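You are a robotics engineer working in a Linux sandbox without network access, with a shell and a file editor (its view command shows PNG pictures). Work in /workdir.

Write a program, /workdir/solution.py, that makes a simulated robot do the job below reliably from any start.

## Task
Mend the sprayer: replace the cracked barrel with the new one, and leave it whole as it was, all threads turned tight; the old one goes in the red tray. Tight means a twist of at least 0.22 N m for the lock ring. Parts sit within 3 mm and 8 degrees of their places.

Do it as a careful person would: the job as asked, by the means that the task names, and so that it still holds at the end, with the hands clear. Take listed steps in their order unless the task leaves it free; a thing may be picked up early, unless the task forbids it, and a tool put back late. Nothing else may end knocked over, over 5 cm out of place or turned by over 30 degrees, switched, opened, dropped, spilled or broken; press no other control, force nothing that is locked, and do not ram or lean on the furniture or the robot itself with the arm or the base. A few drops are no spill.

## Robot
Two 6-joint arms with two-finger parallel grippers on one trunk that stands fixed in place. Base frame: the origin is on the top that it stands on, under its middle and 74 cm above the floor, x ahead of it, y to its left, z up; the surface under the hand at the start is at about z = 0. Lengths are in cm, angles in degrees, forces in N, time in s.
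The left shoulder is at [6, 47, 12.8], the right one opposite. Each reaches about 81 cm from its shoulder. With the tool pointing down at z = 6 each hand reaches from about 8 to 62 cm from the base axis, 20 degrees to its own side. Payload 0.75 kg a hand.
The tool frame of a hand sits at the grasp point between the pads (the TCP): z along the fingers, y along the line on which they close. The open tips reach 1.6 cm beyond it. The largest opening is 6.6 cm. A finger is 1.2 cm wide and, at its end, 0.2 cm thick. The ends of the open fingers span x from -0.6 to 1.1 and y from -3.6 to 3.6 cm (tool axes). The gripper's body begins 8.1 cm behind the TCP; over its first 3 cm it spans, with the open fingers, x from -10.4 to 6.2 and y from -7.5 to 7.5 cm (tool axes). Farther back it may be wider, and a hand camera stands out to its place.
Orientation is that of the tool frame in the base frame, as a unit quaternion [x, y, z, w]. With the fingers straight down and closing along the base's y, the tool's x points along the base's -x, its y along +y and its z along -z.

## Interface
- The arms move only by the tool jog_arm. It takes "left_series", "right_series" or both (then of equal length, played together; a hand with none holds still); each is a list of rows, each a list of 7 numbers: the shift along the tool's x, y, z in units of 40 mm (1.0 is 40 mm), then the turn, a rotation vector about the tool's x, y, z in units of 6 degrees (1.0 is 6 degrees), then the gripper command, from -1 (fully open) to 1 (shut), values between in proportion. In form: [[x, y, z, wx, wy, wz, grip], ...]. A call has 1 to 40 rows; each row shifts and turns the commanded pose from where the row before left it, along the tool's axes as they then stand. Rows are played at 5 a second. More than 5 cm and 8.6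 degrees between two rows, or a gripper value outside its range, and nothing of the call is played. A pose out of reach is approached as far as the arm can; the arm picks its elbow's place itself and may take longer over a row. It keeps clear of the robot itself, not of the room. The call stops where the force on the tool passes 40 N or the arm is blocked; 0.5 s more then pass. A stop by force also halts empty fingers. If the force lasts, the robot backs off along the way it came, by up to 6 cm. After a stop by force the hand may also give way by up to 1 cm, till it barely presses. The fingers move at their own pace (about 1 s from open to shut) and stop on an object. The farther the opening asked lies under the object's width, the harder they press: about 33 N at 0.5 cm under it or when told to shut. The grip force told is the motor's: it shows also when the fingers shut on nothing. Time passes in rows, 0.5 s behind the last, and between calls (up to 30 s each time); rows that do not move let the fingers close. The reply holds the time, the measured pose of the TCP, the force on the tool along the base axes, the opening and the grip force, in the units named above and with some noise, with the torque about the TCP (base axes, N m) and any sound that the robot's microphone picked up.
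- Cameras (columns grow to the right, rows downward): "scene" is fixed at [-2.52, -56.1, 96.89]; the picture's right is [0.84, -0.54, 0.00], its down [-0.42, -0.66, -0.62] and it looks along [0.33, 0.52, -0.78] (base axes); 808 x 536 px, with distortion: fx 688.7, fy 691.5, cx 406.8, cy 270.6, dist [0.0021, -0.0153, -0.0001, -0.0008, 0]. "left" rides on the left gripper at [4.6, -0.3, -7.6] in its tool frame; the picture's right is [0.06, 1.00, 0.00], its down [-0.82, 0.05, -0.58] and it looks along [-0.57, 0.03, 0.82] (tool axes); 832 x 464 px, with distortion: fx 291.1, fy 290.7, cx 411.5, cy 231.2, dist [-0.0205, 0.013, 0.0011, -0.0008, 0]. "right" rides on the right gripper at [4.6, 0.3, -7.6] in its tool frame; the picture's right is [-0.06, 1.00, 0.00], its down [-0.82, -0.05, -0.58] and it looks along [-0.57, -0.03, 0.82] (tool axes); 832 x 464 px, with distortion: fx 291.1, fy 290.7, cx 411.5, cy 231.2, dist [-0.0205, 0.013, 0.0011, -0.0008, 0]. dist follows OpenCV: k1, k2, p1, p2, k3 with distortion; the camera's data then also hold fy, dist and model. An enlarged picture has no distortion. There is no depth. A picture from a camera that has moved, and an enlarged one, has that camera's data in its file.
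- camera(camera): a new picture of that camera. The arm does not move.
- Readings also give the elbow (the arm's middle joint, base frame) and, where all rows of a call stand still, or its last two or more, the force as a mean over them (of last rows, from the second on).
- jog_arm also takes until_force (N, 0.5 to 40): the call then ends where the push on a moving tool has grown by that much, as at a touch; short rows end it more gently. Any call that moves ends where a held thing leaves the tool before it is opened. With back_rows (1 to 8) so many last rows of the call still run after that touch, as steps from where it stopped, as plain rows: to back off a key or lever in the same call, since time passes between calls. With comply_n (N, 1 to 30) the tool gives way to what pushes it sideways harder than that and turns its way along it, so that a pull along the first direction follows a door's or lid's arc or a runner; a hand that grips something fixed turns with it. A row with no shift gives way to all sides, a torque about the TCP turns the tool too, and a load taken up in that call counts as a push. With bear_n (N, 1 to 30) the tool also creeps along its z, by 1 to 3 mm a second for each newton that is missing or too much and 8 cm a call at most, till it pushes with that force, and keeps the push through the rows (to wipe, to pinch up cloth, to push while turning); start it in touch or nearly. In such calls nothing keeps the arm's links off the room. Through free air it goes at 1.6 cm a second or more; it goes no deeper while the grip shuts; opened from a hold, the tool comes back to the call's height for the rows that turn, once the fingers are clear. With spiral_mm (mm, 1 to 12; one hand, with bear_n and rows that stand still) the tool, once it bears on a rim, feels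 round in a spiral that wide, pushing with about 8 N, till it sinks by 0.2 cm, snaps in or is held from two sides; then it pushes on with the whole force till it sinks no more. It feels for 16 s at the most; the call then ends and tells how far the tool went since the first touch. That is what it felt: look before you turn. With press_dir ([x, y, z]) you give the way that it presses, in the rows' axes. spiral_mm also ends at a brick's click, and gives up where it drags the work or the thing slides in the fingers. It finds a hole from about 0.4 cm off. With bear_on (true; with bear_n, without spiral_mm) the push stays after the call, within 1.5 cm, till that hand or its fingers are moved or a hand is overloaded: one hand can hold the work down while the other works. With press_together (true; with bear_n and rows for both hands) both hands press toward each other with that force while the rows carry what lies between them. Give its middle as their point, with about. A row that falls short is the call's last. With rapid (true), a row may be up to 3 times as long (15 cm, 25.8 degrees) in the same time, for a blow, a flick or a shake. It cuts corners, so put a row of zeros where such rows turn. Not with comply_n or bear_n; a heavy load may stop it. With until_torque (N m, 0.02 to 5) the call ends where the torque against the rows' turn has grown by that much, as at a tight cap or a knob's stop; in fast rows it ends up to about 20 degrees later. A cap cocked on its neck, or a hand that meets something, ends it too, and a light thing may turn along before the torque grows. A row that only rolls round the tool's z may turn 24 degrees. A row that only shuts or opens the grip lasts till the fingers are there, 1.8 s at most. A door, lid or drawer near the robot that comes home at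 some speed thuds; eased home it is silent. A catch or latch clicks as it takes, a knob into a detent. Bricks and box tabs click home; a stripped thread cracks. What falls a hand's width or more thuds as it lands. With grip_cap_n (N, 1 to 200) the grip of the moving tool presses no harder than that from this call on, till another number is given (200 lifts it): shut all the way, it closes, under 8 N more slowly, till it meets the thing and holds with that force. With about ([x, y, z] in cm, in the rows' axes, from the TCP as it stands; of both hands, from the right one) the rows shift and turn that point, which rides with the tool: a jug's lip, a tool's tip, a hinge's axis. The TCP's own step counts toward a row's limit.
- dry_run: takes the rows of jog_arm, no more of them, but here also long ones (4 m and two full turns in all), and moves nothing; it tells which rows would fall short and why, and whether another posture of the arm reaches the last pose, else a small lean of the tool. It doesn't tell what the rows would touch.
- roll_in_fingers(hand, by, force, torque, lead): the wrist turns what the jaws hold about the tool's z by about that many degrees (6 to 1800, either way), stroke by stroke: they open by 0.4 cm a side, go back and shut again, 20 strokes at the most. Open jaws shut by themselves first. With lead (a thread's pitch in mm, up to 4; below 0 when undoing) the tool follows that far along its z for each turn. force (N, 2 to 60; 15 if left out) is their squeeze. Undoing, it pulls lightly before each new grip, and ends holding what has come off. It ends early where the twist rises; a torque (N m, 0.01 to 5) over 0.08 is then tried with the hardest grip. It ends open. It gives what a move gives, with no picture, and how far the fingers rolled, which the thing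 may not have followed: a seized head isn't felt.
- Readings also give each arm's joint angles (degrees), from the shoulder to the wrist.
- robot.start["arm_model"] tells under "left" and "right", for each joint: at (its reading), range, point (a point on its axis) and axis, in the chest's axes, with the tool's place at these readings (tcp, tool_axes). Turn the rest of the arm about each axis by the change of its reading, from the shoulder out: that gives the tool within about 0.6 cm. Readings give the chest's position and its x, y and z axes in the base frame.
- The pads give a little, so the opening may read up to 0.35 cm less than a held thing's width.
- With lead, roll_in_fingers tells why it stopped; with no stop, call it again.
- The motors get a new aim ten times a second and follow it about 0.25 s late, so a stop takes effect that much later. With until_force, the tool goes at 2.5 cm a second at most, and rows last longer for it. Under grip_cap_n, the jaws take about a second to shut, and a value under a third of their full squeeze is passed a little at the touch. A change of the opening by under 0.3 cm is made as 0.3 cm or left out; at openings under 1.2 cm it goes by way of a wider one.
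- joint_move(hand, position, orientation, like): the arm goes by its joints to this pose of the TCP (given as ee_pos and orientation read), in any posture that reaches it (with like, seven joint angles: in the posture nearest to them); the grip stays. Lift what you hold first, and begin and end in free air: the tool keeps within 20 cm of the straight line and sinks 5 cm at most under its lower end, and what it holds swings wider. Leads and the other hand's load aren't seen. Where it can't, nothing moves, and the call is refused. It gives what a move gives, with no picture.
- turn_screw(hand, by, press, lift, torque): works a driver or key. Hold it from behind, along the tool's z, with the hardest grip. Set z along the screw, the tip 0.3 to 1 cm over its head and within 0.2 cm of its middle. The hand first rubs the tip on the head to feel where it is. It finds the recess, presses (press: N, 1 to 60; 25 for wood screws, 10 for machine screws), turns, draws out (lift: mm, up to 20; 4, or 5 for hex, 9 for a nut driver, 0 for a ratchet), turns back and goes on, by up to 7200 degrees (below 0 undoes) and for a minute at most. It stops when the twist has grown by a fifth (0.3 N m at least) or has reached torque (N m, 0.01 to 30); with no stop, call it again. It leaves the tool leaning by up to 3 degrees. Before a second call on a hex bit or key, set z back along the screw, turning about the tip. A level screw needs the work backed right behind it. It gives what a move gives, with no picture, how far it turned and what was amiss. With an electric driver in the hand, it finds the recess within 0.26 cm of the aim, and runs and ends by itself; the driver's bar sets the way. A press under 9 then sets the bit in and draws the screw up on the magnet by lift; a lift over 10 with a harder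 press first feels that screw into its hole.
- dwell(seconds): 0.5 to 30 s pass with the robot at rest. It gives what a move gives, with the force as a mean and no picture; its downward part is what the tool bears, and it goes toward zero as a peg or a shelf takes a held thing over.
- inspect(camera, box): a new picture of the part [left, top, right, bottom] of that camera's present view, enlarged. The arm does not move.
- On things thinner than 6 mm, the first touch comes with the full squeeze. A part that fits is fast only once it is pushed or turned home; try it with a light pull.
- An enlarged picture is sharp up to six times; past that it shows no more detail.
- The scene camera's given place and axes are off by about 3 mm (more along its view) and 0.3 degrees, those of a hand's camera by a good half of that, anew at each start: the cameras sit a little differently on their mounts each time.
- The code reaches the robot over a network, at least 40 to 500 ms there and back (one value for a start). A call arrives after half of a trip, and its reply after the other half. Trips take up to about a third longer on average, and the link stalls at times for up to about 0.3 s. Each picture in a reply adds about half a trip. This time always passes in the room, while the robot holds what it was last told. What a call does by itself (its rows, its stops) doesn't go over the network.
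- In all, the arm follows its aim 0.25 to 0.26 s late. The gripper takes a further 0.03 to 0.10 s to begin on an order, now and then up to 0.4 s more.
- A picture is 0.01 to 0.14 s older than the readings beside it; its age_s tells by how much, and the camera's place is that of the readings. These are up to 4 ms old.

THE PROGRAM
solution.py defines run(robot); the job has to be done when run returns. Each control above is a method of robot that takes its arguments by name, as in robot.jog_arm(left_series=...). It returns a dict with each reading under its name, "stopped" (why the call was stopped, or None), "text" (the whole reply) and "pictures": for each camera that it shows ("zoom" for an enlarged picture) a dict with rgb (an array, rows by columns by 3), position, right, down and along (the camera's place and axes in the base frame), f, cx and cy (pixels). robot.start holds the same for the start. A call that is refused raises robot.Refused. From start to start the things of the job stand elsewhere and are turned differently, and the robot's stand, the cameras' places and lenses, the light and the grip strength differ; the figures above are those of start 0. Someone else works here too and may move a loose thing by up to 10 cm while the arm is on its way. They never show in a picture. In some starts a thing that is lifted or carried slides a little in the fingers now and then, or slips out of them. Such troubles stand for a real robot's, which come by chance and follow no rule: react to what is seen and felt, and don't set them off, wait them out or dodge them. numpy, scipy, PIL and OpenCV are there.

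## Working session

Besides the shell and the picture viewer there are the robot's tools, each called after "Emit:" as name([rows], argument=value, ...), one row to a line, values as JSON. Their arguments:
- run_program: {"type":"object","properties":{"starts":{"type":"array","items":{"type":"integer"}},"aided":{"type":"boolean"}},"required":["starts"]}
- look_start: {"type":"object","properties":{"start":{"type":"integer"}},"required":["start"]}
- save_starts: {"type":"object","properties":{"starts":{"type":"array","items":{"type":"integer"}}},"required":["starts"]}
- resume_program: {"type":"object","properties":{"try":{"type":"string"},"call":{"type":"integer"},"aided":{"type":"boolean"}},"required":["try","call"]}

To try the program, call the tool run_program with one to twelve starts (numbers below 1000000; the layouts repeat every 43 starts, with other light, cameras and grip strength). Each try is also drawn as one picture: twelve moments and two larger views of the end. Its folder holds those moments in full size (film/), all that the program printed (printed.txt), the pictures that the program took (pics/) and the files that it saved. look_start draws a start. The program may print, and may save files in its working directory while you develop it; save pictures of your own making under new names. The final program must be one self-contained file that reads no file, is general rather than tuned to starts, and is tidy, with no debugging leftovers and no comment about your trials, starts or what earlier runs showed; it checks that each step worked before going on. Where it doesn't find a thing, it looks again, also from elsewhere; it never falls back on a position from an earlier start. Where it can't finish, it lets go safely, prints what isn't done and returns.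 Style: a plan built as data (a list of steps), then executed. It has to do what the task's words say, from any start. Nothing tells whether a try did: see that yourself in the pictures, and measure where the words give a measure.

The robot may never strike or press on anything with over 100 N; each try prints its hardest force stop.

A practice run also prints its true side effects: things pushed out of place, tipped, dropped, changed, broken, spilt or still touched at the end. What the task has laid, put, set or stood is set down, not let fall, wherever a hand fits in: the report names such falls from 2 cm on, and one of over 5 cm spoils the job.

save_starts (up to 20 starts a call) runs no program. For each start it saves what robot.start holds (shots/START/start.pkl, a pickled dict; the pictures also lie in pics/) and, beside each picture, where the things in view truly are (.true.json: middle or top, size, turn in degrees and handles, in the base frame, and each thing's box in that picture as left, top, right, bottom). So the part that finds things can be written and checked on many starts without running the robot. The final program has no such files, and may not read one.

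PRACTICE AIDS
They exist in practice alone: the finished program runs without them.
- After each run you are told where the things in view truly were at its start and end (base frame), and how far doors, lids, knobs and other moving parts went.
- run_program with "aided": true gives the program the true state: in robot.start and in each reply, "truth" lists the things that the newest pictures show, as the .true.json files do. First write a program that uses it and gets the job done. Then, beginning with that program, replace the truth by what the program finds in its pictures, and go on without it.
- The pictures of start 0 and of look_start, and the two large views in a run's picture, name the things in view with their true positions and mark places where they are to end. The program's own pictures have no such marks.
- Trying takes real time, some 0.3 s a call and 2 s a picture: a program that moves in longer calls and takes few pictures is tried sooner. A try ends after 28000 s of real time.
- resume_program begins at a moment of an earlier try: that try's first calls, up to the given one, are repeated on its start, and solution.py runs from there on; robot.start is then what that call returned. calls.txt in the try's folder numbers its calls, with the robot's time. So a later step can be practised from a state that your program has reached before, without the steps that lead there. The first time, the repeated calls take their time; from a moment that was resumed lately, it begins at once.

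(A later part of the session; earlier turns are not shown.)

```bash
cd /workdir/runs; awk '/STEP 2/{f=1} /STEP 3/{f=0} f' 021_start13/trace.txt | grep -v settle | cut -c1-220; awk '/STEP 9/{f=1} /STEP 10/{f=0} f' 021_start5/trace.txt | grep -v settle | cut -c1-220 | head -40
```

```text
 13   27.1  === STEP 2 bring the new barrel within reach real 62 s
 13   27.1  bring new barrel
 13   27.1   let_go_of_sprayer
 13   27.1   pick_up R new barrel <[ 29.25 -13.27  -0.61] y-0 t0.0> <[-0.06  0.   11.06] y180 t165.0>
 14   31.7    travel R <[ 27.38 -13.26  17.22] y180 t165.0> off [-0.23 -0.32 -0.42] 0.9 q [ 64.   4.  98. -14.  73.  68.]
 15   31.7    locate new barrel q0.98 s1.00 [ 29.05 -13.8    5.05] y-0.0 t0.9 TRUE [28.9, -13.5, 5.3] y-73 t0
 18   34.7    locate new barrel q0.94 s1.00 [ 29.03 -13.86   5.13] y-0.0 t0.8 TRUE [28.9, -13.5, 5.3] y-73 t0
 21   38.8    shut R [200] None [ 29.02 -13.95  10.81] w2.78 F[-1.7 -0.4  6.1] tw-0.01 q6 68.4
 22   40.5   park R
 23   42.8       NOTE jog_arm ['stopped in row 6 (right hand): the held thing left the tool; the commanded pose is now the measured one']
 23   42.8     TROUBLE the right arm was stopped: stopped in row 6 (right hand): the held thing left the tool; the commanded pose is now the measured one
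 23   42.8  PRINT bring the new barrel within reach: the right arm was stopped: stopped in row 6 (right hand): the held thing left the tool; the commanded pose is now the measured one
 23   42.8  recover
 24   43.6   open L [] None [28.78 47.31 32.92] w6.60 F[-1.3 -1.6 -1.6] tw0.05 q6 0.7
 25   45.1   open R [] None [22.85 -7.21 18.04] w6.55 F[-1.7 -3.2 -0.3] tw-0.01 q6 39.9
 26   47.1   find sprayer
 27   50.4    travel R <[ 29. -47.  33.] y180 t180.0> off [-0.05 -0.32  0.23] 2.1 q [ -3. -21.  91.   2. 110.  -2.]
 28   52.9    travel L <[22.08 20.84 27.  ] y122 t180.0> off [0.08 0.57 0.08] 0.6 q [-58. -10.  93.   1.  97.   0.]
 29   52.9    locate sprayer q0.96 s1.00 [28.36 10.46  7.93] y-99.3 t0.4 TRUE [28.3, 10.2, 7.9] y-99 t0
 29   52.9    errors L [ 0.01  0.22  0.2   1.98  0.26 -0.75]
 29   52.9  === STEP 2 bring the new barrel within reach real 84 s
 29   52.9  bring new barrel
 29   52.9   find new barrel
 30   52.9     hunt new barrel q0.76 s1.00 <[23.61 -5.72  1.48] y-58 t90.9> 0.5s
 30   52.9    locate new barrel q0.76 s1.00 [20.83 -1.22  1.39] y-58.1 t90.9 TRUE [20.6, -2.0, 1.8] y-93 t87
 31   55.8    travel L <[17.3  10.25 21.  ] y107 t180.0> off [ 0.13 -0.23 -0.57] 0.7 q [-73.   6.  87.   0.  87.  -0.]
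 32   55.8    locate new barrel q0.97 s1.00 [20.91 -2.58  0.85] y123.9 t88.1 TRUE [20.6, -2.0, 1.8] y-93 t87
 32   55.8   pick_up L new barrel <[23.87 -6.97  0.68] y124 t88.1> <[-0.66  0.    5.97] y180 t115.0>
 33   63.5    travel L <[19.    0.24  7.98] y-56 t156.9> off [-0.08 -0.36  0.76] 0.7 q [-78.  16.  99.  12.  43. 150.]
 34   63.5    locate new barrel q0.85 s1.00 [20.79 -1.87  1.87] y123.7 t88.3 TRUE [20.6, -2.0, 1.8] y-93 t87
 37   66.7    locate new barrel q0.85 s1.00 [20.74 -1.83  1.97] y124.1 t88.5 TRUE [20.6, -2.0, 1.8] y-93 t87
 41   71.8    shut L [200] None [20.49 -1.52  2.73] w2.86 F[ 1.7 -4.7 -0.1] tw0.05 q6 150.3
 42   73.6   park L
 43   79.9    travel L <[10.33 13.57  9.97] y60 t115.0> off [-0.01 -0.24  1.15] 2.2 q [-53.  -3. 146. -93.  58. 141.]
 44   79.9    hold q0.78 s0.84 /10 foot [ 4.94 -0.08  2.59] axis [-53.74   1.03 -19.86] mid [ 9.99 12.72 10.85] TRUE [10.1, 12.6, 10.5] y57 t3 h 5.55
 44   79.9    set_down L <[10. 13.  0.] y-120 t0.0>
 47   86.8     bear L [3.00 3.50] 0.63 [10.25 13.49  5.98] w2.86 F[-0.8  0.6  9.8] tw0.07 q6 161.6
 48   88.4     open L [5.75] None [10.28 13.52  5.78] w5.75 F[ 1.1 -0.8  3. ] tw-0.02 q6 162.2
 50   90.5     locate new barrel q0.73 s1.00 [ 9.6  12.48  5.22] y-119.6 t1.3 TRUE [9.8, 12.3, 5.3] y58 t0
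 50   90.5  PRINT done: bring the new barrel within reach
170  332.5  === STEP 9 put on the lock ring real 614 s
170  332.5  look_for lock ring
170  332.5  bring lock ring
170  332.5  pick_up L lock ring <[30.17 56.91 -0.14] y30 t0.0> <[0.15 0.   2.05] y180 t180.0>
171  337.9   travel L <[30.3  56.98  8.91] y-150 t180.0> off [ 0.15 -0.36  0.19] 1.6 q [ 23. -11. 130.  -2.  62.  -6.]
172  337.9   locate lock ring q0.90 s1.00 [29.74 57.59  1.23] y29.8 t0.7 TRUE [27.7, 61.4, 1.3] y-9 t0
175  341.3    hunt lock ring q0.87 s0.60 <[25.54 65.37 -0.39] y-0 t0.3> 0.8s
175  341.3   locate lock ring q0.87 s0.60 [25.54 65.37  0.91] y-0.0 t0.3 TRUE [25.8, 64.9, 1.3] y-7 t0
175  341.3   TROUBLE the lock ring isn't where it was
175  341.3  PRINT put on the lock ring: the lock ring isn't where it was
175  341.3  recover
176  343.3   open L [] None [29.83 57.75  4.43] w6.61 F[0.3 0.6 3. ] tw0.01 q6 -6.1
177  345.4  === STEP 9 put on the lock ring real 637 s
177  345.4  look_for lock ring
177  345.4  bring lock ring
177  345.4  pick_up L lock ring <[25.54 65.37 -0.39] y-0 t0.0> <[0.15 0.   2.05] y180 t180.0>
178  347.4   travel L <[25.69 65.37  8.66] y180 t180.0> off [ 0.05 -0.18  0.4 ] 0.7 q [ 43. -11. 129.  -0.  61.  43.]
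179  347.4   locate lock ring q0.89 s1.00 [25.75 65.09  1.05] y0.0 t1.5 TRUE [25.8, 64.9, 1.3] y-7 t0
182  351.0   locate lock ring q0.88 s1.00 [25.66 65.14  1.18] y-0.0 t0.3 TRUE [25.8, 64.9, 1.3] y-7 t0
185  355.8   shut L [200] None [25.83 65.09  1.85] w5.35 F[0.7 0.4 5.2] tw0.03 q6 42.3
186  357.7  insert lock ring
188  367.4   travel L <[27.34 12.89 22.35] y127 t179.6> off [ 0.24  0.37 -0.8 ] 2.1 q [-58.   9.  81.   2.  92.  -6.]
189  367.4   locate sprayer q0.85 s0.47 [27.24 13.    7.76] y-79.8 t0.2 TRUE [27.3, 12.8, 7.9] y-80 t0
189  367.4   hold q0.96 s0.62 /1 foot [ 0.25 -0.01  1.89] axis [ -0.53  -1.29 -57.28] mid [27.41 13.44 20.97] TRUE [27.4, 13.2, 20.9] y-59 t2 h 19.81
191  369.3   locate sprayer q0.93 s0.42 [27.25 12.99  7.77] y-79.7 t0.3 TRUE [27.3, 12.8, 7.9] y-80 t0
191  369.3   hold q0.90 s0.65 /1 foot [ 0.21 -0.01  1.89] axis [ -0.69  -1.14 -57.28] mid [27.19 12.97 20.6 ] TRUE [27.2, 12.8, 20.5] y-60 t1 h 19.43
194  376.3   bear L [4.00 3.67] 3.07 [27.47 13.11 17.15] w5.35 F[ 1.8 -4.4  9.3] tw-0.06 q6 -3.5
195  378.6   bear L [4.00 1.75] 0.00 [27.47 13.1  17.14] w5.35 F[ 3.2 -4.3  6.3] tw0.03 q6 -3.5
196  379.7   open L [] None [27.47 13.12 17.14] w6.61 F[-0.6  1.2  0.5] tw0.01 q6 -3.7
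198  381.8  locate sprayer q0.89 s0.89 [27.19 12.98  7.88] y-79.5 t0.8 TRUE [27.2, 12.8, 7.9] y-80 t0
198  381.8  spot lock ring 15.2 q0.96 h15.29 t3; q0.98 h15.33 t4; q0.98 h15.38 t4; q0.34 h17.42 t3; TRUE [27.2, 13.0, 16.5] y-60 t0
198  381.8  PRINT done: put on the lock ring
```

Emit:
run_program(starts=[4,12,14,15,16,17,18,19,49,50,51,53], aided=true)

```text
start 4: the program ran to its end; ended at 548 s after 312 calls; force stops 0; side effects: none; picture: runs/023_start4/film.png
truly, at the start (base frame, cm): hand sprayer middle [23.2, -13.6, 7.9], turned -69.0 degrees; barrel middle [37.1, -16.9, 5.3], turned -42.0 degrees; dosing cup middle [23.1, -13.5, 18.5], turned -69.0 degrees; lock ring middle [23.1, -13.5, 15.9], turned -69.0 degrees; scrap top [31.7, 7.3, 0.4], turned -112.0 degrees; trap funnel middle [27.9, -50.0, 2.2], turned -90.0 degrees; trap roof middle [43.4, -50.0, 0.9], turned -90.0 degrees; trap bucket middle [34.4, -65.0, 4.3], turned -90.0 degrees
truly, at the end (base frame, cm): hand sprayer middle [23.3, -12.9, 7.9], turned -71.0 degrees; dosing cup middle [23.2, -12.8, 18.5], turned -70.0 degrees; lock ring middle [23.2, -12.7, 15.9], turned -91.0 degrees; cracked barrel middle [31.8, 7.5, 5.7], turned -42.0 degrees; scrap top [31.7, 7.3, 0.4], turned -112.0 degrees; trap funnel middle [27.9, -50.0, 2.2], turned -90.0 degrees; trap bucket middle [34.4, -65.0, 4.3], turned -90.0 degrees; trap roof middle [43.4, -50.0, 0.9], turned -90.0 degrees; leaflet middle [61.5, -65.0, 13.3], turned -90.0 degrees

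start 12: the program ran to its end; ended at 679 s after 370 calls; force stops 0; side effects: none; picture: runs/023_start12/film.png
truly, at the start (base frame, cm): hand sprayer middle [30.2, -7.3, 7.9], turned -149.0 degrees; barrel middle [37.1, -21.5, 5.3], turned -96.0 degrees; dosing cup middle [30.3, -7.3, 18.5], turned -149.0 degrees; lock ring middle [30.3, -7.3, 15.9], turned -149.0 degrees; scrap top [28.0, 12.0, 0.4], turned -98.0 degrees; trap funnel middle [27.9, -45.0, 2.2], turned -90.0 degrees; leaflet middle [58.6, -13.1, 13.3], turned -90.0 degrees; leaflet middle [62.5, 46.0, 69.3], turned -90.0 degrees
truly, at the end (base frame, cm): hand sprayer middle [28.8, -6.4, 7.9], turned -148.0 degrees; dosing cup middle [28.9, -6.3, 18.5], turned -152.0 degrees; lock ring middle [28.9, -6.4, 15.9], turned -157.0 degrees; cracked barrel middle [28.2, 12.0, 5.7], turned -101.0 degrees; scrap top [28.0, 12.0, 0.4], turned -98.0 degrees; trap funnel middle [27.9, -45.0, 2.2], turned -90.0 degrees; trap bucket middle [34.4, -60.0, 4.3], turned -90.0 degrees; trap roof middle [43.4, -45.0, 0.9], turned -90.0 degrees; leaflet middle [61.5, -60.0, 13.3], turned -90.0 degrees; lure basket middle [28.9, -77.5, 2.2], turned -90.0 degrees

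start 14: the program ran to its end; ended at 589 s after 328 calls; force stops 0; side effects: none; picture: runs/023_start14/film.png
truly, at the start (base frame, cm): hand sprayer middle [27.3, -1.8, 7.9], turned -97.0 degrees; barrel middle [4.3, -9.9, 5.3], turned 109.0 degrees; dosing cup middle [27.3, -1.7, 18.5], turned -97.0 degrees; lock ring middle [27.3, -1.7, 15.9], turned -97.0 degrees; scrap top [17.9, 24.6, 0.4], turned -102.0 degrees; trap bucket middle [24.4, -50.0, 4.3], turned -90.0 degrees; leaflet middle [51.5, -50.0, 13.3], turned -90.0 degrees; leaflet middle [48.7, -0.8, 13.3], turned -93.0 degrees; trap roof middle [33.4, -35.0, 0.9], turned -90.0 degrees; trap funnel middle [17.9, -35.0, 2.2], turned -90.0 degrees; red tray middle [17.9, 24.6, 1.2], turned -102.0 degrees
truly, at the end (base frame, cm): hand sprayer middle [28.3, -0.4, 7.9], turned -95.0 degrees; dosing cup middle [28.4, -0.2, 18.5], turned -94.0 degrees; lock ring middle [28.4, -0.3, 15.9], turned -113.0 degrees; cracked barrel middle [17.9, 24.6, 5.7], turned -99.0 degrees; scrap top [17.9, 24.6, 0.4], turned -102.0 degrees; trap bucket middle [24.4, -50.0, 4.3], turned -90.0 degrees; leaflet middle [51.5, -50.0, 13.3], turned -90.0 degrees; trap funnel middle [17.9, -35.0, 2.2], turned -90.0 degrees; trap roof middle [33.4, -35.0, 0.9], turned -90.0 degrees; lure basket middle [18.9, -67.5, 2.2], turned -90.0 degrees; red tray middle [17.9, 24.6, 1.2], turned -102.0 degrees

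start 15: the program ran to its end; ended at 546 s after 304 calls; force stops 0; side effects: none; picture: runs/023_start15/film.png
truly, at the start (base frame, cm): hand sprayer middle [17.6, -1.2, 7.9], turned -19.0 degrees; barrel middle [8.0, -15.1, 5.3], turned 177.0 degrees; dosing cup middle [17.5, -1.2, 18.5], turned -19.0 degrees; lock ring middle [17.5, -1.2, 15.9], turned -19.0 degrees; scrap top [24.8, 22.2, 0.4], turned -73.0 degrees; trap bucket middle [24.4, -50.0, 4.3], turned -90.0 degrees; leaflet middle [48.1, 10.9, 13.3], turned -93.0 degrees; leaflet middle [51.5, -50.0, 13.3], turned -90.0 degrees; red tray middle [24.8, 22.2, 1.2], turned -73.0 degrees; trap roof middle [33.4, -35.0, 0.9], turned -90.0 degrees; trap funnel middle [17.9, -35.0, 2.2], turned -90.0 degrees
truly, at the end (base frame, cm): hand sprayer middle [19.2, -1.5, 7.9], turned -20.0 degrees; dosing cup middle [19.1, -1.4, 18.5], turned -16.0 degrees; lock ring middle [19.1, -1.4, 15.9], turned -34.0 degrees; cracked barrel middle [24.9, 22.2, 5.7], turned 16.0 degrees; scrap top [24.8, 22.2, 0.4], turned -73.0 degrees; trap bucket middle [24.4, -50.0, 4.3], turned -90.0 degrees; leaflet middle [51.5, -50.0, 13.3], turned -90.0 degrees; trap funnel middle [17.9, -35.0, 2.2], turned -90.0 degrees; trap roof middle [33.4, -35.0, 0.9], turned -90.0 degrees; lure basket middle [18.9, -67.5, 2.2], turned -90.0 degrees; red tray middle [24.8, 22.2, 1.2], turned -73.0 degrees

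start 16: the program ran to its end; ended at 450 s after 237 calls; force stops 2, the hardest at 62 N; side effects: none; picture: runs/023_start16/film.png
truly, at the start (base frame, cm): hand sprayer middle [35.1, 7.8, 7.9], turned -136.0 degrees; barrel middle [30.3, -9.3, 5.8], turned 89.0 degrees; dosing cup middle [35.2, 7.9, 18.5], turned -136.0 degrees; lock ring middle [35.2, 7.9, 15.9], turned -136.0 degrees; scrap top [26.6, 27.8, 0.4], turned -89.0 degrees; trap bucket middle [34.4, -45.0, 4.3], turned -90.0 degrees; red tray middle [26.6, 27.8, 1.2], turned -89.0 degrees; lure basket middle [28.9, -62.5, 2.2], turned -90.0 degrees; trap funnel middle [27.9, -30.0, 2.2], turned -90.0 degrees; trap roof middle [43.4, -30.0, 0.9], turned -90.0 degrees; leaflet middle [61.5, -45.0, 13.3], turned -90.0 degrees; leaflet middle [59.2, 8.6, 13.3], turned -92.0 degrees
truly, at the end (base frame, cm): hand sprayer middle [31.2, 15.3, 7.9], turned -135.0 degrees; barrel middle [31.2, 15.5, 12.6], turned -14.0 degrees; pump plunger middle [33.6, 41.2, 4.5], turned -84.0 degrees; dosing cup middle [10.1, 15.2, 2.1], turned -175.0 degrees; lock ring middle [45.7, 36.1, 2.8], turned -180.0 degrees; cracked barrel middle [26.5, 27.8, 5.7], turned -142.0 degrees; scrap top [26.6, 27.8, 0.4], turned -89.0 degrees; trap bucket middle [34.4, -45.0, 4.3], turned -90.0 degrees; lure basket middle [28.9, -62.5, 2.2], turned -90.0 degrees; trap funnel middle [27.9, -30.0, 2.2], turned -90.0 degrees; red tray middle [26.6, 27.8, 1.2], turned -89.0 degrees; trap roof middle [43.4, -30.0, 0.9], turned -90.0 degrees; leaflet middle [61.5, -45.0, 13.3], turned -90.0 degrees
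put on the lock ring: the left arm was stopped: stopped in row 3 (left hand): the force on the tool passed its limit at 62 N (the readings are from after the stop); the commanded pose is now the measured one
put on the lock ring: the left arm was stopped: stopped in row 3 (left hand): the force on the tool passed its limit at 60 N (the readings are from after the stop); the commanded pose is now the measured one
put on the lock ring: the lock ring isn't where it was
put on the lock ring: the lock ring isn't where it was
put on the lock ring: the lock ring isn't where it was
not done: put on the lock ring; turn the lock ring tight; put in the plunger; put on the dosing cup; slide the sprayer back; see that the cracked barrel is still in the tray; take the hands clear

start 17: the program ran to its end; ended at 551 s after 313 calls; force stops 0; side effects: none; picture: runs/023_start17/film.png
truly, at the start (base frame, cm): hand sprayer middle [24.2, -0.4, 7.9], turned -119.0 degrees; barrel middle [28.2, -27.3, 2.0], turned -180.0 degrees; dosing cup middle [24.3, -0.3, 18.5], turned -119.0 degrees; lock ring middle [24.3, -0.3, 15.9], turned -119.0 degrees; scrap top [13.6, 22.7, 0.4], turned -58.0 degrees; trap bucket middle [24.4, -50.0, 4.3], turned -90.0 degrees; leaflet middle [51.5, -50.0, 13.3], turned -90.0 degrees; leaflet middle [50.7, 7.3, 13.3], turned -91.0 degrees; trap roof middle [33.4, -35.0, 0.9], turned -90.0 degrees; trap funnel middle [17.9, -35.0, 2.2], turned -90.0 degrees; red tray middle [13.6, 22.7, 1.2], turned -58.0 degrees
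truly, at the end (base frame, cm): hand sprayer middle [23.2, 0.1, 7.9], turned -117.0 degrees; dosing cup middle [23.2, 0.1, 18.5], turned -108.0 degrees; lock ring middle [23.2, 0.2, 15.9], turned -135.0 degrees; cracked barrel middle [13.6, 22.9, 5.7], turned -116.0 degrees; scrap top [13.6, 22.7, 0.4], turned -58.0 degrees; trap bucket middle [24.4, -50.0, 4.3], turned -90.0 degrees; leaflet middle [51.5, -50.0, 13.3], turned -90.0 degrees; trap funnel middle [17.9, -35.0, 2.2], turned -90.0 degrees; trap roof middle [33.4, -35.0, 0.9], turned -90.0 degrees; red tray middle [13.6, 22.7, 1.2], turned -58.0 degrees

start 18: the program ran to its end; ended at 666 s after 376 calls; force stops 0; side effects: none; picture: runs/023_start18/film.png
truly, at the start (base frame, cm): hand sprayer middle [30.2, -5.1, 7.9], turned -98.0 degrees; barrel middle [35.1, -21.7, 5.3], turned -139.0 degrees; dosing cup middle [30.2, -5.0, 18.5], turned -98.0 degrees; lock ring middle [30.2, -5.0, 15.9], turned -98.0 degrees; scrap top [20.3, 15.9, 0.4], turned -81.0 degrees; red tray middle [20.3, 15.9, 1.2], turned -81.0 degrees; leaflet middle [53.2, 2.2, 13.3], turned -85.0 degrees; trap funnel middle [22.9, -35.0, 2.2], turned -90.0 degrees; trap roof middle [38.4, -35.0, 0.9], turned -90.0 degrees; trap bucket middle [29.4, -50.0, 4.3], turned -90.0 degrees
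truly, at the end (base frame, cm): hand sprayer middle [29.2, -5.4, 7.9], turned -96.0 degrees; dosing cup middle [29.2, -5.3, 18.5], turned -94.0 degrees; lock ring middle [29.2, -5.3, 15.9], turned -122.0 degrees; cracked barrel middle [20.4, 15.8, 5.7], turned -127.0 degrees; scrap top [20.3, 15.9, 0.4], turned -81.0 degrees; trap bucket middle [29.4, -50.0, 4.3], turned -90.0 degrees; trap funnel middle [22.9, -35.0, 2.2], turned -90.0 degrees; trap roof middle [38.4, -35.0, 0.9], turned -90.0 degrees; leaflet middle [56.5, -50.0, 13.3], turned -90.0 degrees; lure basket middle [23.9, -67.5, 2.2], turned -90.0 degrees

start 19: the program ran to its end; ended at 635 s after 301 calls; force stops 0; side effects: none; picture: runs/023_start19/film.png
truly, at the start (base frame, cm): hand sprayer middle [31.2, 5.1, 7.9], turned -98.0 degrees; barrel middle [17.9, 2.3, 5.3], turned 142.0 degrees; dosing cup middle [31.2, 5.3, 18.5], turned -98.0 degrees; lock ring middle [31.2, 5.3, 15.9], turned -98.0 degrees; scrap top [23.8, 30.5, 0.4], turned -106.0 degrees; trap bucket middle [24.4, -45.0, 4.3], turned -90.0 degrees; leaflet middle [51.5, -45.0, 13.3], turned -90.0 degrees; leaflet middle [50.3, 7.4, 13.3], turned -93.0 degrees; trap roof middle [33.4, -30.0, 0.9], turned -90.0 degrees; trap funnel middle [17.9, -30.0, 2.2], turned -90.0 degrees; red tray middle [23.8, 30.5, 1.2], turned -106.0 degrees
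truly, at the end (base frame, cm): hand sprayer middle [31.1, 5.6, 7.9], turned -98.0 degrees; dosing cup middle [31.2, 5.7, 18.5], turned -97.0 degrees; lock ring middle [31.2, 5.7, 15.9], turned -114.0 degrees; cracked barrel middle [24.0, 30.4, 5.7], turned -89.0 degrees; scrap top [23.8, 30.5, 0.4], turned -106.0 degrees; trap bucket middle [24.4, -45.0, 4.3], turned -90.0 degrees; leaflet middle [51.5, -45.0, 13.3], turned -90.0 degrees; red tray middle [23.8, 30.5, 1.2], turned -106.0 degrees; trap funnel middle [17.9, -30.0, 2.2], turned -90.0 degrees; trap roof middle [33.4, -30.0, 0.9], turned -90.0 degrees

start 49: the program ran to its end; ended at 624 s after 304 calls; force stops 0; side effects: none; picture: runs/023_start49/film.png
truly, at the start (base frame, cm): hand sprayer middle [22.9, -5.7, 7.9], turned -87.0 degrees; barrel middle [33.7, 0.7, 5.3], turned -129.0 degrees; dosing cup middle [22.9, -5.6, 18.5], turned -87.0 degrees; lock ring middle [22.9, -5.6, 15.9], turned -87.0 degrees; scrap top [28.5, 15.5, 0.4], turned -103.0 degrees; red tray middle [28.5, 15.5, 1.2], turned -103.0 degrees; trap funnel middle [27.9, -40.0, 2.2], turned -90.0 degrees; leaflet middle [60.0, -7.8, 13.3], turned -90.0 degrees; trap roof middle [43.4, -40.0, 0.9], turned -90.0 degrees
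truly, at the end (base frame, cm): hand sprayer middle [24.3, -4.9, 7.9], turned -87.0 degrees; dosing cup middle [24.3, -4.8, 18.5], turned -87.0 degrees; lock ring middle [24.3, -4.8, 15.9], turned -101.0 degrees; cracked barrel middle [28.5, 15.4, 5.7], turned -48.0 degrees; scrap top [28.5, 15.5, 0.4], turned -103.0 degrees; trap bucket middle [34.4, -55.0, 4.3], turned -90.0 degrees; trap funnel middle [27.9, -40.0, 2.2], turned -90.0 degrees; trap roof middle [43.4, -40.0, 0.9], turned -90.0 degrees; lure basket middle [28.9, -72.5, 2.2], turned -90.0 degrees; leaflet middle [61.5, -55.0, 13.3], turned -90.0 degrees; red tray middle [28.5, 15.5, 1.2], turned -103.0 degrees

start 50: the program ran to its end; ended at 577 s after 325 calls; force stops 0; side effects: none; picture: runs/023_start50/film.png
truly, at the start (base frame, cm): hand sprayer middle [22.7, 3.0, 7.9], turned -89.0 degrees; barrel middle [33.2, 7.6, 5.3], turned 112.0 degrees; dosing cup middle [22.7, 3.1, 18.5], turned -89.0 degrees; lock ring middle [22.7, 3.1, 15.9], turned -89.0 degrees; scrap top [33.4, 33.0, 0.4], turned -55.0 degrees; trap bucket middle [29.4, -40.0, 4.3], turned -90.0 degrees; lure basket middle [23.9, -57.5, 2.2], turned -90.0 degrees; red tray middle [33.4, 33.0, 1.2], turned -55.0 degrees; leaflet middle [56.5, -40.0, 13.3], turned -90.0 degrees; leaflet middle [55.6, 21.2, 13.3], turned -92.0 degrees; trap funnel middle [22.9, -25.0, 2.2], turned -90.0 degrees; trap roof middle [38.4, -25.0, 0.9], turned -90.0 degrees
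truly, at the end (base frame, cm): hand sprayer middle [22.6, 2.9, 7.9], turned -89.0 degrees; dosing cup middle [22.6, 3.1, 18.5], turned -88.0 degrees; lock ring middle [22.6, 3.1, 15.9], turned -123.0 degrees; cracked barrel middle [33.3, 33.1, 5.7], turned -40.0 degrees; scrap top [33.4, 33.0, 0.4], turned -55.0 degrees; trap bucket middle [29.4, -40.0, 4.3], turned -90.0 degrees; lure basket middle [23.9, -57.5, 2.2], turned -90.0 degrees; red tray middle [33.4, 33.0, 1.2], turned -55.0 degrees; leaflet middle [56.5, -40.0, 13.3], turned -90.0 degrees; trap funnel middle [22.9, -25.0, 2.2], turned -90.0 degrees; trap roof middle [38.4, -25.0, 0.9], turned -90.0 degrees; leaflet middle [55.6, 21.2, 13.3], turned -92.0 degrees

start 51: the program ran to its end; ended at 630 s after 314 calls; force stops 0; side effects: none; picture: runs/023_start51/film.png
truly, at the start (base frame, cm): hand sprayer middle [26.1, 1.4, 7.9], turned -85.0 degrees; barrel middle [8.2, -7.9, 5.3], turned -165.0 degrees; dosing cup middle [26.1, 1.5, 18.5], turned -85.0 degrees; lock ring middle [26.1, 1.5, 15.9], turned -85.0 degrees; scrap top [16.1, 27.7, 0.4], turned -114.0 degrees; trap bucket middle [24.4, -45.0, 4.3], turned -90.0 degrees; leaflet middle [51.5, -45.0, 13.3], turned -90.0 degrees; leaflet middle [46.2, 0.0, 13.3], turned -88.0 degrees; red tray middle [16.1, 27.7, 1.2], turned -114.0 degrees; trap roof middle [33.4, -30.0, 0.9], turned -90.0 degrees; trap funnel middle [17.9, -30.0, 2.2], turned -90.0 degrees
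truly, at the end (base frame, cm): hand sprayer middle [26.7, 2.1, 7.9], turned -85.0 degrees; dosing cup middle [26.6, 2.2, 18.5], turned -82.0 degrees; lock ring middle [26.7, 2.2, 15.9], turned -93.0 degrees; cracked barrel middle [16.1, 27.6, 5.7], turned -73.0 degrees; scrap top [16.1, 27.7, 0.4], turned -114.0 degrees; trap bucket middle [24.4, -45.0, 4.3], turned -90.0 degrees; leaflet middle [51.5, -45.0, 13.3], turned -90.0 degrees; trap funnel middle [17.9, -30.0, 2.2], turned -90.0 degrees; trap roof middle [33.4, -30.0, 0.9], turned -90.0 degrees; red tray middle [16.1, 27.7, 1.2], turned -114.0 degrees

start 53: the program ran to its end; ended at 564 s after 327 calls; force stops 0; side effects: none; picture: runs/023_start53/film.png
truly, at the start (base frame, cm): hand sprayer middle [23.4, 1.4, 7.9], turned -65.0 degrees; barrel middle [44.1, 9.7, 5.3], turned 7.0 degrees; dosing cup middle [23.3, 1.5, 18.5], turned -65.0 degrees; lock ring middle [23.3, 1.5, 15.9], turned -65.0 degrees; scrap top [32.0, 25.3, 0.4], turned -95.0 degrees; trap bucket middle [34.4, -45.0, 4.3], turned -90.0 degrees; red tray middle [32.0, 25.3, 1.2], turned -95.0 degrees; lure basket middle [28.9, -62.5, 2.2], turned -90.0 degrees; trap funnel middle [27.9, -30.0, 2.2], turned -90.0 degrees; trap roof middle [43.4, -30.0, 0.9], turned -90.0 degrees; leaflet middle [61.5, -45.0, 13.3], turned -90.0 degrees; leaflet middle [60.2, 8.9, 13.3], turned -90.0 degrees
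truly, at the end (base frame, cm): hand sprayer middle [17.5, 8.2, 7.9], turned -64.0 degrees; barrel middle [17.3, 8.2, 12.6], turned -68.0 degrees; pump plunger middle [43.7, 37.9, 4.5], turned 8.0 degrees; dosing cup middle [36.4, 12.0, 2.1], turned -53.0 degrees; lock ring middle [29.2, 40.1, 2.8], turned 151.0 degrees; cracked barrel middle [32.0, 25.2, 5.7], turned -27.0 degrees; scrap top [32.0, 25.3, 0.4], turned -95.0 degrees; trap bucket middle [34.4, -45.0, 4.3], turned -90.0 degrees; lure basket middle [28.9, -62.5, 2.2], turned -90.0 degrees; trap funnel middle [27.9, -30.0, 2.2], turned -90.0 degrees; red tray middle [32.0, 25.3, 1.2], turned -95.0 degrees; trap roof middle [43.4, -30.0, 0.9], turned -90.0 degrees; leaflet middle [61.5, -45.0, 13.3], turned -90.0 degrees
put on the lock ring: the lock ring isn't where it was
put on the lock ring: the lock ring isn't where it was
put on the lock ring: the lock ring isn't where it was
put on the lock ring: the lock ring isn't where it was
put on the lock ring: the lock ring doesn't get within the left hand's reach
not done: put on the lock ring; turn the lock ring tight; put in the plunger; put on the dosing cup; slide the sprayer back; see that the cracked barrel is still in the tray; take the hands clear
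```

```bash
cd /workdir/runs; for s in 16 53; do echo == $s;  awk '/STEP 6/{f=1} /STEP 7/{f=0} f' 023_start$s/trace.txt | tail -22| cut -c1-200;  awk '/STEP 9/{f=1} f' 023_start$s/trace.txt | grep -v "PRINT\|look_for" | cut -c1-200 | head -60; done
```

```text
== 16
110  208.1   locate sprayer q0.90 s0.88 [31.48 14.97  7.92] y-135.7 t0.5 TRUE [31.3, 15.2, 7.9] y-136 t0
112  209.8   locate sprayer q0.91 s0.84 [31.49 14.97  7.91] y-135.8 t0.6 TRUE [31.3, 15.2, 7.9] y-136 t0
114  212.9   settle L 1 calls off [-0.07 -0.04  0.  ] 0.3
115  214.7   shut L [200] None [31.42 15.05 17.06] w5.35 F[-1.1  0.9  5.9] tw-0.01 q6 149.1
116  217.4  roll L [-30 3.00] False [31.36 14.96 17.05] w5.35 F[ 3.6 -5.3  8.5] tw-0.10 q6 119.7
117  221.7  roll L [-250 14.00] False [31.6  15.2  17.16] w5.33 F[ 2.3 -1.7 10.1] tw-0.11 q6 -130.0
117  221.7  ring_comes_off
119  224.2   locate sprayer q0.87 s0.44 [31.48 14.95  7.86] y-135.7 t0.5 TRUE [31.3, 15.3, 7.9] y-136 t0
119  224.2   hold q0.95 s0.60 /1 foot [ 0.11 -0.01  1.87] axis [  0.05   0.48 -57.3 ] mid [31.46 14.78 18.26] TRUE [31.3, 15.0, 18.2] y0 t1 h 17.00
119  224.2  lift_out lock ring
119  224.2   eases_to 18.00 0.10
121  227.8    bear L [4.00 1.69] 1.68 [31.48 14.89 20.74] w5.33 F[ 0.9 -0.1 -6.3] tw0.01 q6 -150.8
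122  229.0  park L
123  234.7   travel L <[32.11 52.99  5.87] y-180 t179.5> off [ 0.22 -0.32  0.44] 1.8 q [ 13.  -7. 132.  -1.  55.  14.]
124  234.7   hold q0.85 s0.82 /10 foot [-0.16 -0.04  2.29] axis [  5.28   0.49 -57.05] mid [32.39 52.63  5.31] TRUE [31.6, 52.8, 5.6] y-99 t1 h 3.94
124  234.7   set_down L <[32. 53.  0.] y0 t0.0>
125  236.9    settle L 1 calls off [ 0.07 -0.08  0.02] 0.5
127  242.3    bear L [3.00 3.50] 1.17 [32.18 52.89  2.07] w5.33 F[-1.5 -0.3  6.9] tw0.00 q6 10.4
128  245.4    bear L [3.00 2.52] 0.11 [32.17 52.89  1.96] w5.33 F[ 1.  -0.5  6. ] tw0.08 q6 10.4
129  246.5    open L [6.60] None [32.12 52.87  1.84] w6.60 F[-1.2 -0.3  2.3] tw0.01 q6 10.4
131  248.8    locate lock ring q0.70 s1.00 [32.74 52.98 -0.66] y0.2 t0.6 TRUE [31.3, 53.0, 1.3] y-99 t0
131  248.8  PRINT done: unscrew the lock ring
185  353.9  === STEP 9 put on the lock ring real 532 s
185  353.9  bring lock ring
185  353.9  pick_up L lock ring <[32.74 52.98 -1.96] y0 t0.0> <[0.15 0.   2.05] y180 t180.0>
186  358.8   travel L <[32.89 52.98  7.09] y-180 t180.0> off [ 0.28 -0.28  0.34] 1.2 q [ 13.  -7. 129.  -1.  58.  13.]
187  358.8   locate lock ring q0.66 s1.00 [32.88 52.99 -0.73] y0.2 t0.7 TRUE [31.3, 53.0, 1.3] y-99 t0
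189  362.0   settle L 1 calls off [-0.01 -0.06  0.03] 0.1
190  362.0    hunt lock ring q0.48 s1.00 <[32.89 52.98 -0.29] y0 t0.2> 0.4s
190  362.0   locate lock ring q0.53 s1.00 [33.   52.93 -0.63] y0.2 t1.1 TRUE [31.3, 53.0, 1.3] y-99 t0
192  365.2      NOTE jog_arm ['stopped in row 3 (left hand): the force on the tool passed its limit at 62 N (the readings are from after the stop); the commanded pose is now the measured one']
192  365.2    TROUBLE the left arm was stopped: stopped in row 3 (left hand): the force on the tool passed its limit at 62 N (the readings are from after the stop); the commanded pose is now the measu
192  365.2  recover
193  366.0   open L [] None [33.06 52.91  1.72] w6.56 F[-1.4 -0.6  2.6] tw0.06 q6 11.5
194  368.1  === STEP 9 put on the lock ring real 555 s
194  368.1  bring lock ring
194  368.1  pick_up L lock ring <[33.   52.93 -1.93] y0 t0.0> <[0.15 0.   2.05] y180 t180.0>
195  369.1   travel L <[33.15 52.93  7.12] y-180 t180.0> off [ 0.01 -0.01  0.01] 0.5 q [ 12.  -6. 129.  -0.  57.  12.]
196  369.1   locate lock ring q0.66 s1.00 [32.85 52.99 -0.65] y0.2 t0.6 TRUE [31.3, 53.0, 1.3] y-99 t0
198  372.6   settle L 1 calls off [0.04 0.02 0.05] 0.2
199  372.6    hunt lock ring q0.59 s1.00 <[32.91 52.96 -1.24] y0 t0.7> 0.4s
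199  372.6   locate lock ring q0.59 s1.00 [32.93 52.93 -0.66] y0.1 t0.9 TRUE [31.3, 53.0, 1.3] y-99 t0
201  375.7      NOTE jog_arm ['stopped in row 3 (left hand): the force on the tool passed its limit at 60 N (the readings are from after the stop); the commanded pose is now the measured one']
201  375.7    TROUBLE the left arm was stopped: stopped in row 3 (left hand): the force on the tool passed its limit at 60 N (the readings are from after the stop); the commanded pose is now the measu
201  375.7  recover
202  376.6   open L [] None [33.03 53.02  1.73] w6.54 F[-1.7 -0.9  2.5] tw-0.02 q6 12.1
203  378.7  === STEP 9 put on the lock ring real 573 s
203  378.7  bring lock ring
203  378.7  pick_up L lock ring <[32.93 52.93 -1.96] y0 t0.0> <[0.15 0.   2.05] y180 t180.0>
204  379.6   travel L <[33.08 52.93  7.09] y-180 t180.0> off [ 0.06  0.1  -0.02] 0.4 q [ 13.  -6. 129.  -0.  57.  12.]
205  379.6    hunt lock ring q0.95 s0.40 <[49.22 38.71  2.78] y-116 t94.4> 0.6s
205  379.6   locate lock ring q0.95 s0.40 [49.79 39.87  2.68] y-116.3 t94.4 TRUE [31.3, 53.0, 1.3] y-99 t0
205  379.6   TROUBLE the lock ring isn't where it was
205  379.6  recover
206  381.6   open L [] None [33.18 53.03  7.13] w6.59 F[ 2.4  1.2 -6.7] tw-0.01 q6 12.1
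207  383.5  === STEP 9 put on the lock ring real 582 s
207  383.5  bring lock ring
207  383.5   pick_up L lock ring <[49.22 38.71  2.78] y-116 t94.4> <[-0.57 -0.    0.42] y180 t55.0>
208  388.0    travel L <[47.84 35.93  9.34] y64 t149.4> off [0.   0.25 0.54] 1.1 q [-29.  18.  97.  34.  70.  74.]
209  388.0     hunt lock ring q0.93 s0.47 <[31.6  52.38  1.91] y180 t177.7> 0.4s
209  388.0    locate lock ring q0.93 s0.47 [31.56 52.41  0.61] y179.8 t177.7 TRUE [31.3, 53.0, 1.3] y-99 t0
209  388.0    TROUBLE the lock ring isn't where it was
209  388.0  recover
210  389.6   open L [] None [47.94 36.15  9.87] w6.59 F[-5.8  3.4  0. ] tw0.08 q6 74.1
211  391.7  === STEP 9 put on the lock ring real 595 s
211  391.7  bring lock ring
211  391.7   pick_up L lock ring <[31.56 52.41  1.91] y180 t180.0> <[-0.58  0.    0.43] y0 t35.0>
212  397.5    travel L <[36.16 52.39  7.22] y180 t145.0> off [ 0.39 -0.26  0.79] 2.3 q [  7.  19. 100.   3.  94.   8.]
213  397.5    locate lock ring q0.85 s1.00 [31.79 52.86  0.5 ] y179.7 t177.9 TRUE [31.3, 53.0, 1.3] y-99 t0
215  400.9    settle L 1 calls off [-0.1  -0.04 -0.07] 0.5
216  400.9    locate lock ring q0.77 s1.00 [31.86 52.87  0.54] y179.7 t180.0 TRUE [31.3, 53.0, 1.3] y-99 t0
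218  403.8    settle L 1 calls off [0.03 0.06 0.17] 0.2
219  405.6    shut L [200] None [32.43 53.13  1.54] w5.29 F[5.  2.2 8.1] tw-0.00 q6 6.4
220  407.5   park L
221  413.9    travel L <[46.   35.87  7.25] y90 t125.0> off [0.33 0.07 0.99] 1.7 q [  7.  22. 106. -57.  74. 127.]
222  413.9    hold q1.00 s0.75 /1 foot [ 0.61 -0.05  0.13] axis [-33.41   0.02  46.55] mid [46.29 34.89  7.67] TRUE [46.0, 36.0, 7.6] y180 t90 h 7.88
222  413.9    set_down L <[46.   36.3   2.67] y-90 t90.0>
223  415.9     settle L 1 calls off [-0.    0.03  0.16] 0.2
225  420.8     bear L [3.00 3.50] 0.99 [46.07 36.04  3.34] w5.29 F[0.2 0.8 9. ] tw-0.01 q6 132.9
226  424.1     bear L [3.00 2.67] 0.01 [46.08 36.04  3.33] w5.29 F[-0.2  0.1  7.1] tw-0.05 q6 132.9
227  425.2     open L [6.60] None [45.98 36.05  3.09] w6.59 F[-1.5  0.1  3.9] tw0.02 q6 132.9
229  427.4     locate lock ring q0.80 s1.00 [46.03 34.84  2.68] y90.0 t90.6 TRUE [45.7, 36.1, 2.8] y-180 t90
== 53
107  190.6   travel L <[17.06  8.58 21.8 ] y-42 t178.7> off [ 0.08 -0.01  0.22] 0.8 q [-74.   7.  82.   1.  89. 149.]
108  190.6   locate sprayer q0.89 s0.87 [17.27  8.34  7.82] y-63.9 t1.4 TRUE [17.7, 9.1, 7.9] y-64 t0
110  192.3   locate sprayer q0.88 s0.86 [17.27  8.36  7.83] y-64.1 t1.3 TRUE [17.7, 9.1, 7.9] y-64 t0
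112  195.4   settle L 1 calls off [ 0.09 -0.13 -0.1 ] 0.3
113  196.8   shut L [200] None [17.12  8.49 16.85] w5.38 F[ 1.8 -4.1  9.3] tw0.04 q6 147.8
114  199.4  roll L [-30 3.00] False [17.12  8.49 16.86] w5.38 F[ 0.9 -4.7 10.6] tw-0.04 q6 118.5
115  203.6  roll L [-250 14.00] False [17.21  8.47 16.97] w5.38 F[-0.6 -1.2  9. ] tw0.01 q6 -131.5
115  203.6  ring_comes_off
117  206.0   locate sprayer q0.86 s0.50 [17.24  8.37  7.81] y-63.9 t1.0 TRUE [17.7, 9.1, 7.9] y-63 t0
117  206.0   hold q0.90 s0.59 /1 foot [-0.01  0.1   1.75] axis [ -0.18   0.18 -57.3 ] mid [17.04  8.49 17.93] TRUE [17.7, 9.1, 17.9] y74 t1 h 16.72
117  206.0  lift_out lock ring
117  206.0   eases_to 18.00 0.10
119  209.5    bear L [4.00 1.86] 1.86 [17.06  8.4  20.57] w5.38 F[ 0.4 -1.1 -7.7] tw0.01 q6 -152.0
120  210.7  park L
121  216.9   travel L <[15.9  26.96  5.75] y120 t179.7> off [ 0.1  -0.64  1.02] 2.3 q [-64. -17. 140.  -0.  54.  -4.]
122  216.9   hold q0.84 s0.78 /10 foot [-0.15 -0.01  1.82] axis [ -0.19   0.48 -57.3 ] mid [16.09 26.16  6.25] TRUE [16.1, 26.9, 6.2] y-69 t2 h 5.19
122  216.9   set_down L <[16. 27.  0.] y-60 t0.0>
123  218.8    settle L 1 calls off [ 0.04  0.01 -0.08] 0.1
125  223.6    bear L [3.00 3.50] 0.82 [15.97 27.11  1.83] w5.30 F[ 0.4 -2.2  2.4] tw0.10 q6 -4.6
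126  224.6    open L [6.60] None [15.95 27.14  1.83] w6.60 F[ 0.9 -0.9  0.3] tw0.00 q6 -4.3
128  226.8    locate lock ring q0.64 s1.00 [16.06 27.01  1.4 ] y-59.8 t0.1 TRUE [16.0, 27.7, 1.3] y-69 t0
128  226.8  PRINT done: unscrew the lock ring
174  305.2  === STEP 9 put on the lock ring real 471 s
174  305.2  bring lock ring
174  305.2  pick_up L lock ring <[16.06 27.01  0.1 ] y-60 t0.0> <[0.15 0.   2.05] y180 t180.0>
175  308.5   travel L <[16.13 26.88  9.15] y120 t180.0> off [ 0.08 -0.54  0.55] 1.0 q [-63. -19. 135.  -1.  63.  -3.]
176  308.5    hunt lock ring q0.79 s0.53 <[ 41.16 -13.21   2.73] y11 t90.2> 0.6s
176  308.5   locate lock ring q0.79 s0.53 [ 39.88 -13.46   2.72] y10.7 t90.2 TRUE [16.0, 27.7, 1.3] y-69 t0
176  308.5   TROUBLE the lock ring isn't where it was
176  308.5  recover
177  310.1   open L [] None [16.18 26.42  9.69] w6.60 F[ 2.9 -7.8  0.2] tw0.01 q6 -3.5
178  312.1  === STEP 9 put on the lock ring real 482 s
178  312.1  bring lock ring
178  312.1   let_go_of_sprayer
179  313.8    open R [5.00] None [21.46  1.07  9.09] w5.03 F[-1.8 -1.   0.2] tw-0.01 q6 -149.4
180  315.9   pick_up R lock ring <[ 41.16 -13.21   2.73] y11 t90.2> <[-0.57  0.    1.78] y180 t125.0>
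181  318.7    travel L <[29. 47. 33.] y180 t180.0> off [-0.23  0.13 -0.25] 1.0 q [  1. -21.  92.  -1. 110.   1.]
182  323.7    travel R <[ 35.45 -14.33   9.01] y11 t144.8> off [ 0.05 -0.48  0.87] 1.4 q [  59.    7.  115.  -42.   40. -103.]
183  323.7     hunt lock ring q1.00 s0.22 <[29.61  3.01  2.69] y-83 t90.6> 0.7s
183  323.7    locate lock ring q1.00 s0.22 [29.44  4.3   2.67] y-82.6 t90.6 TRUE [16.0, 27.7, 1.3] y-69 t0
183  323.7    TROUBLE the lock ring isn't where it was
183  323.7  recover
184  325.3   open L [] None [28.84 47.16 32.93] w6.60 F[-3.9 -1.1 -6. ] tw0.03 q6 1.0
185  326.1   open R [] None [ 35.47 -14.8    9.8 ] w6.60 F[0.4 1.  4.2] tw-0.07 q6 -102.6
186  328.1   find sprayer
187  334.1    travel R <[ 29. -47.  33.] y180 t180.0> off [ 0.01 -0.29 -0.47] 1.6 q [ -2. -21.  92.   1. 109.  -2.]
188  337.1    travel L <[13.91 19.92 27.  ] y106 t180.0> off [0.34 0.01 0.04] 0.8 q [-74. -14.  97.   1.  97.   0.]
189  337.1    locate sprayer q0.96 s1.00 [17.5   8.31  7.89] y-64.2 t0.5 TRUE [17.7, 9.0, 7.9] y-64 t0
189  337.1    errors L [ 0.15 -0.37 -0.31 -3.87 -0.92  0.51]
189  337.1  === STEP 9 put on the lock ring real 497 s
190  340.6   travel L <[29. 47. 33.] y180 t180.0> off [ 0.12 -0.08 -0.88] 1.4 q [  0. -21.  93.  -0. 109.   0.]
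191  340.6   work place <[17.42  8.29  0.  ] y-64 t0.0> back 49.00160212507293
191  340.6   take_handle <[17.42  8.29  0.  ] y-64 t0.0>
192  345.9    travel R <[24.29 -5.94 11.17] y-64 t105.0> off [ 0.51 -0.16  0.3 ] 1.3 q [  41.   19.  118.   90.   68. -136.]
193  345.9    locate sprayer q0.77 s0.80 [17.8   9.03  7.98] y-64.8 t0.1 TRUE [17.7, 9.0, 7.9] y-64 t0
193  345.9    errors R [-0.09  0.09  0.12 -1.38  1.56 -1.65]
195  349.7    settle R 1 calls off [0.09 0.05 0.01] 0.5
196  351.3    shut R [200] None [21.75  1.09  9.39] w1.52 F[-4.6 -7.5  2.9] tw-0.04 q6 -137.0
196  351.3   slide <[17.42  8.29  0.  ] y-64 t0.0>
198  355.6   travel L <[14.07 19.85 27.  ] y107 t180.0> off [0.23 0.14 0.31] 1.0 q [-74. -14.  97.   1.  97.  -0.]
198  355.6   stand_afresh
199  356.8    open R [5.00] None [21.49  0.2   9.27] w5.03 F[ 5.1  6.6 -4.8] tw-0.03 q6 -138.3
200  356.8    locate sprayer q0.93 s1.00 [17.28  7.49  7.94] y-62.9 t0.2 TRUE [17.5, 8.3, 7.9] y-63 t0
200  356.8    errors L [ 0.15 -0.36 -0.28 -3.89 -1.01  0.5 ]
201  358.6    shut R [200] None [21.45  0.15  9.25] w1.60 F[ 4.9  6.  -0.5] tw-0.06 q6 -138.3
202  360.4   travel L <[17.27  7.4  21.99] y108 t180.0> off [ 0.    0.29 -0.39] 0.8 q [-74.  10.  79.   0.  91.  -2.]
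203  360.4   locate sprayer q0.91 s0.91 [17.07  7.36  7.78] y-63.9 t0.1 TRUE [17.5, 8.3, 7.9] y-63 t0
203  360.4   spot lock ring None q0.34 h14.74 t1; q0.41 h15.74 t1; q0.43 h15.68 t4; q0.24 h17.58 t3; TRUE [16.0, 27.7, 1.3] y-69 t0
203  360.4   find lock ring
204  360.4     hunt lock ring q0.98 s0.59 <[16.2  26.96  2.47] y-180 t179.1> 0.7s
204  360.4    locate lock ring q0.98 s0.59 [16.22 26.97  1.17] y-179.9 t179.1 TRUE [16.0, 27.7, 1.3] y-69 t0
205  364.5    travel L <[10.76 37.66 21.  ] y117 t180.0> off [-0.08 -0.64 -0.06] 1.3 q [-64. -50. 132.  -0.  97.  -1.]
206  364.5    locate lock ring q0.97 s1.00 [16.33 26.85  0.31] y-179.8 t178.5 TRUE [16.0, 27.7, 1.3] y-69 t0
206  364.5  bring lock ring
206  364.5   pick_up L lock ring <[16.33 26.85  1.61] y15 t180.0> <[-0.58  0.    0.43] y0 t35.0>
207  370.4    travel L <[11.89 25.65  6.91] y15 t145.0> off [ 0.03  0.03 -0.05] 0.6 q [-102.   -6.  138.   33.   70.   45.]
208  370.4    locate lock ring q0.63 s1.00 [15.66 26.85  0.53] y15.2 t178.5 TRUE [16.0, 27.7, 1.3] y-69 t0
210  373.4    settle L 1 calls off [ 0.08  0.05 -0.03] 0.4
211  373.4    locate lock ring q0.63 s1.00 [15.63 26.86  0.55] y15.1 t179.9 TRUE [16.0, 27.7, 1.3] y-69 t0
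213  376.1    settle L 1 calls off [-0.04 -0.07  0.11] 0.1
214  377.8    shut L [200] None [15.09 26.49  1.5 ] w5.38 F[-0.8  0.7  6.3] tw0.02 q6 39.4
215  379.6   park L
```

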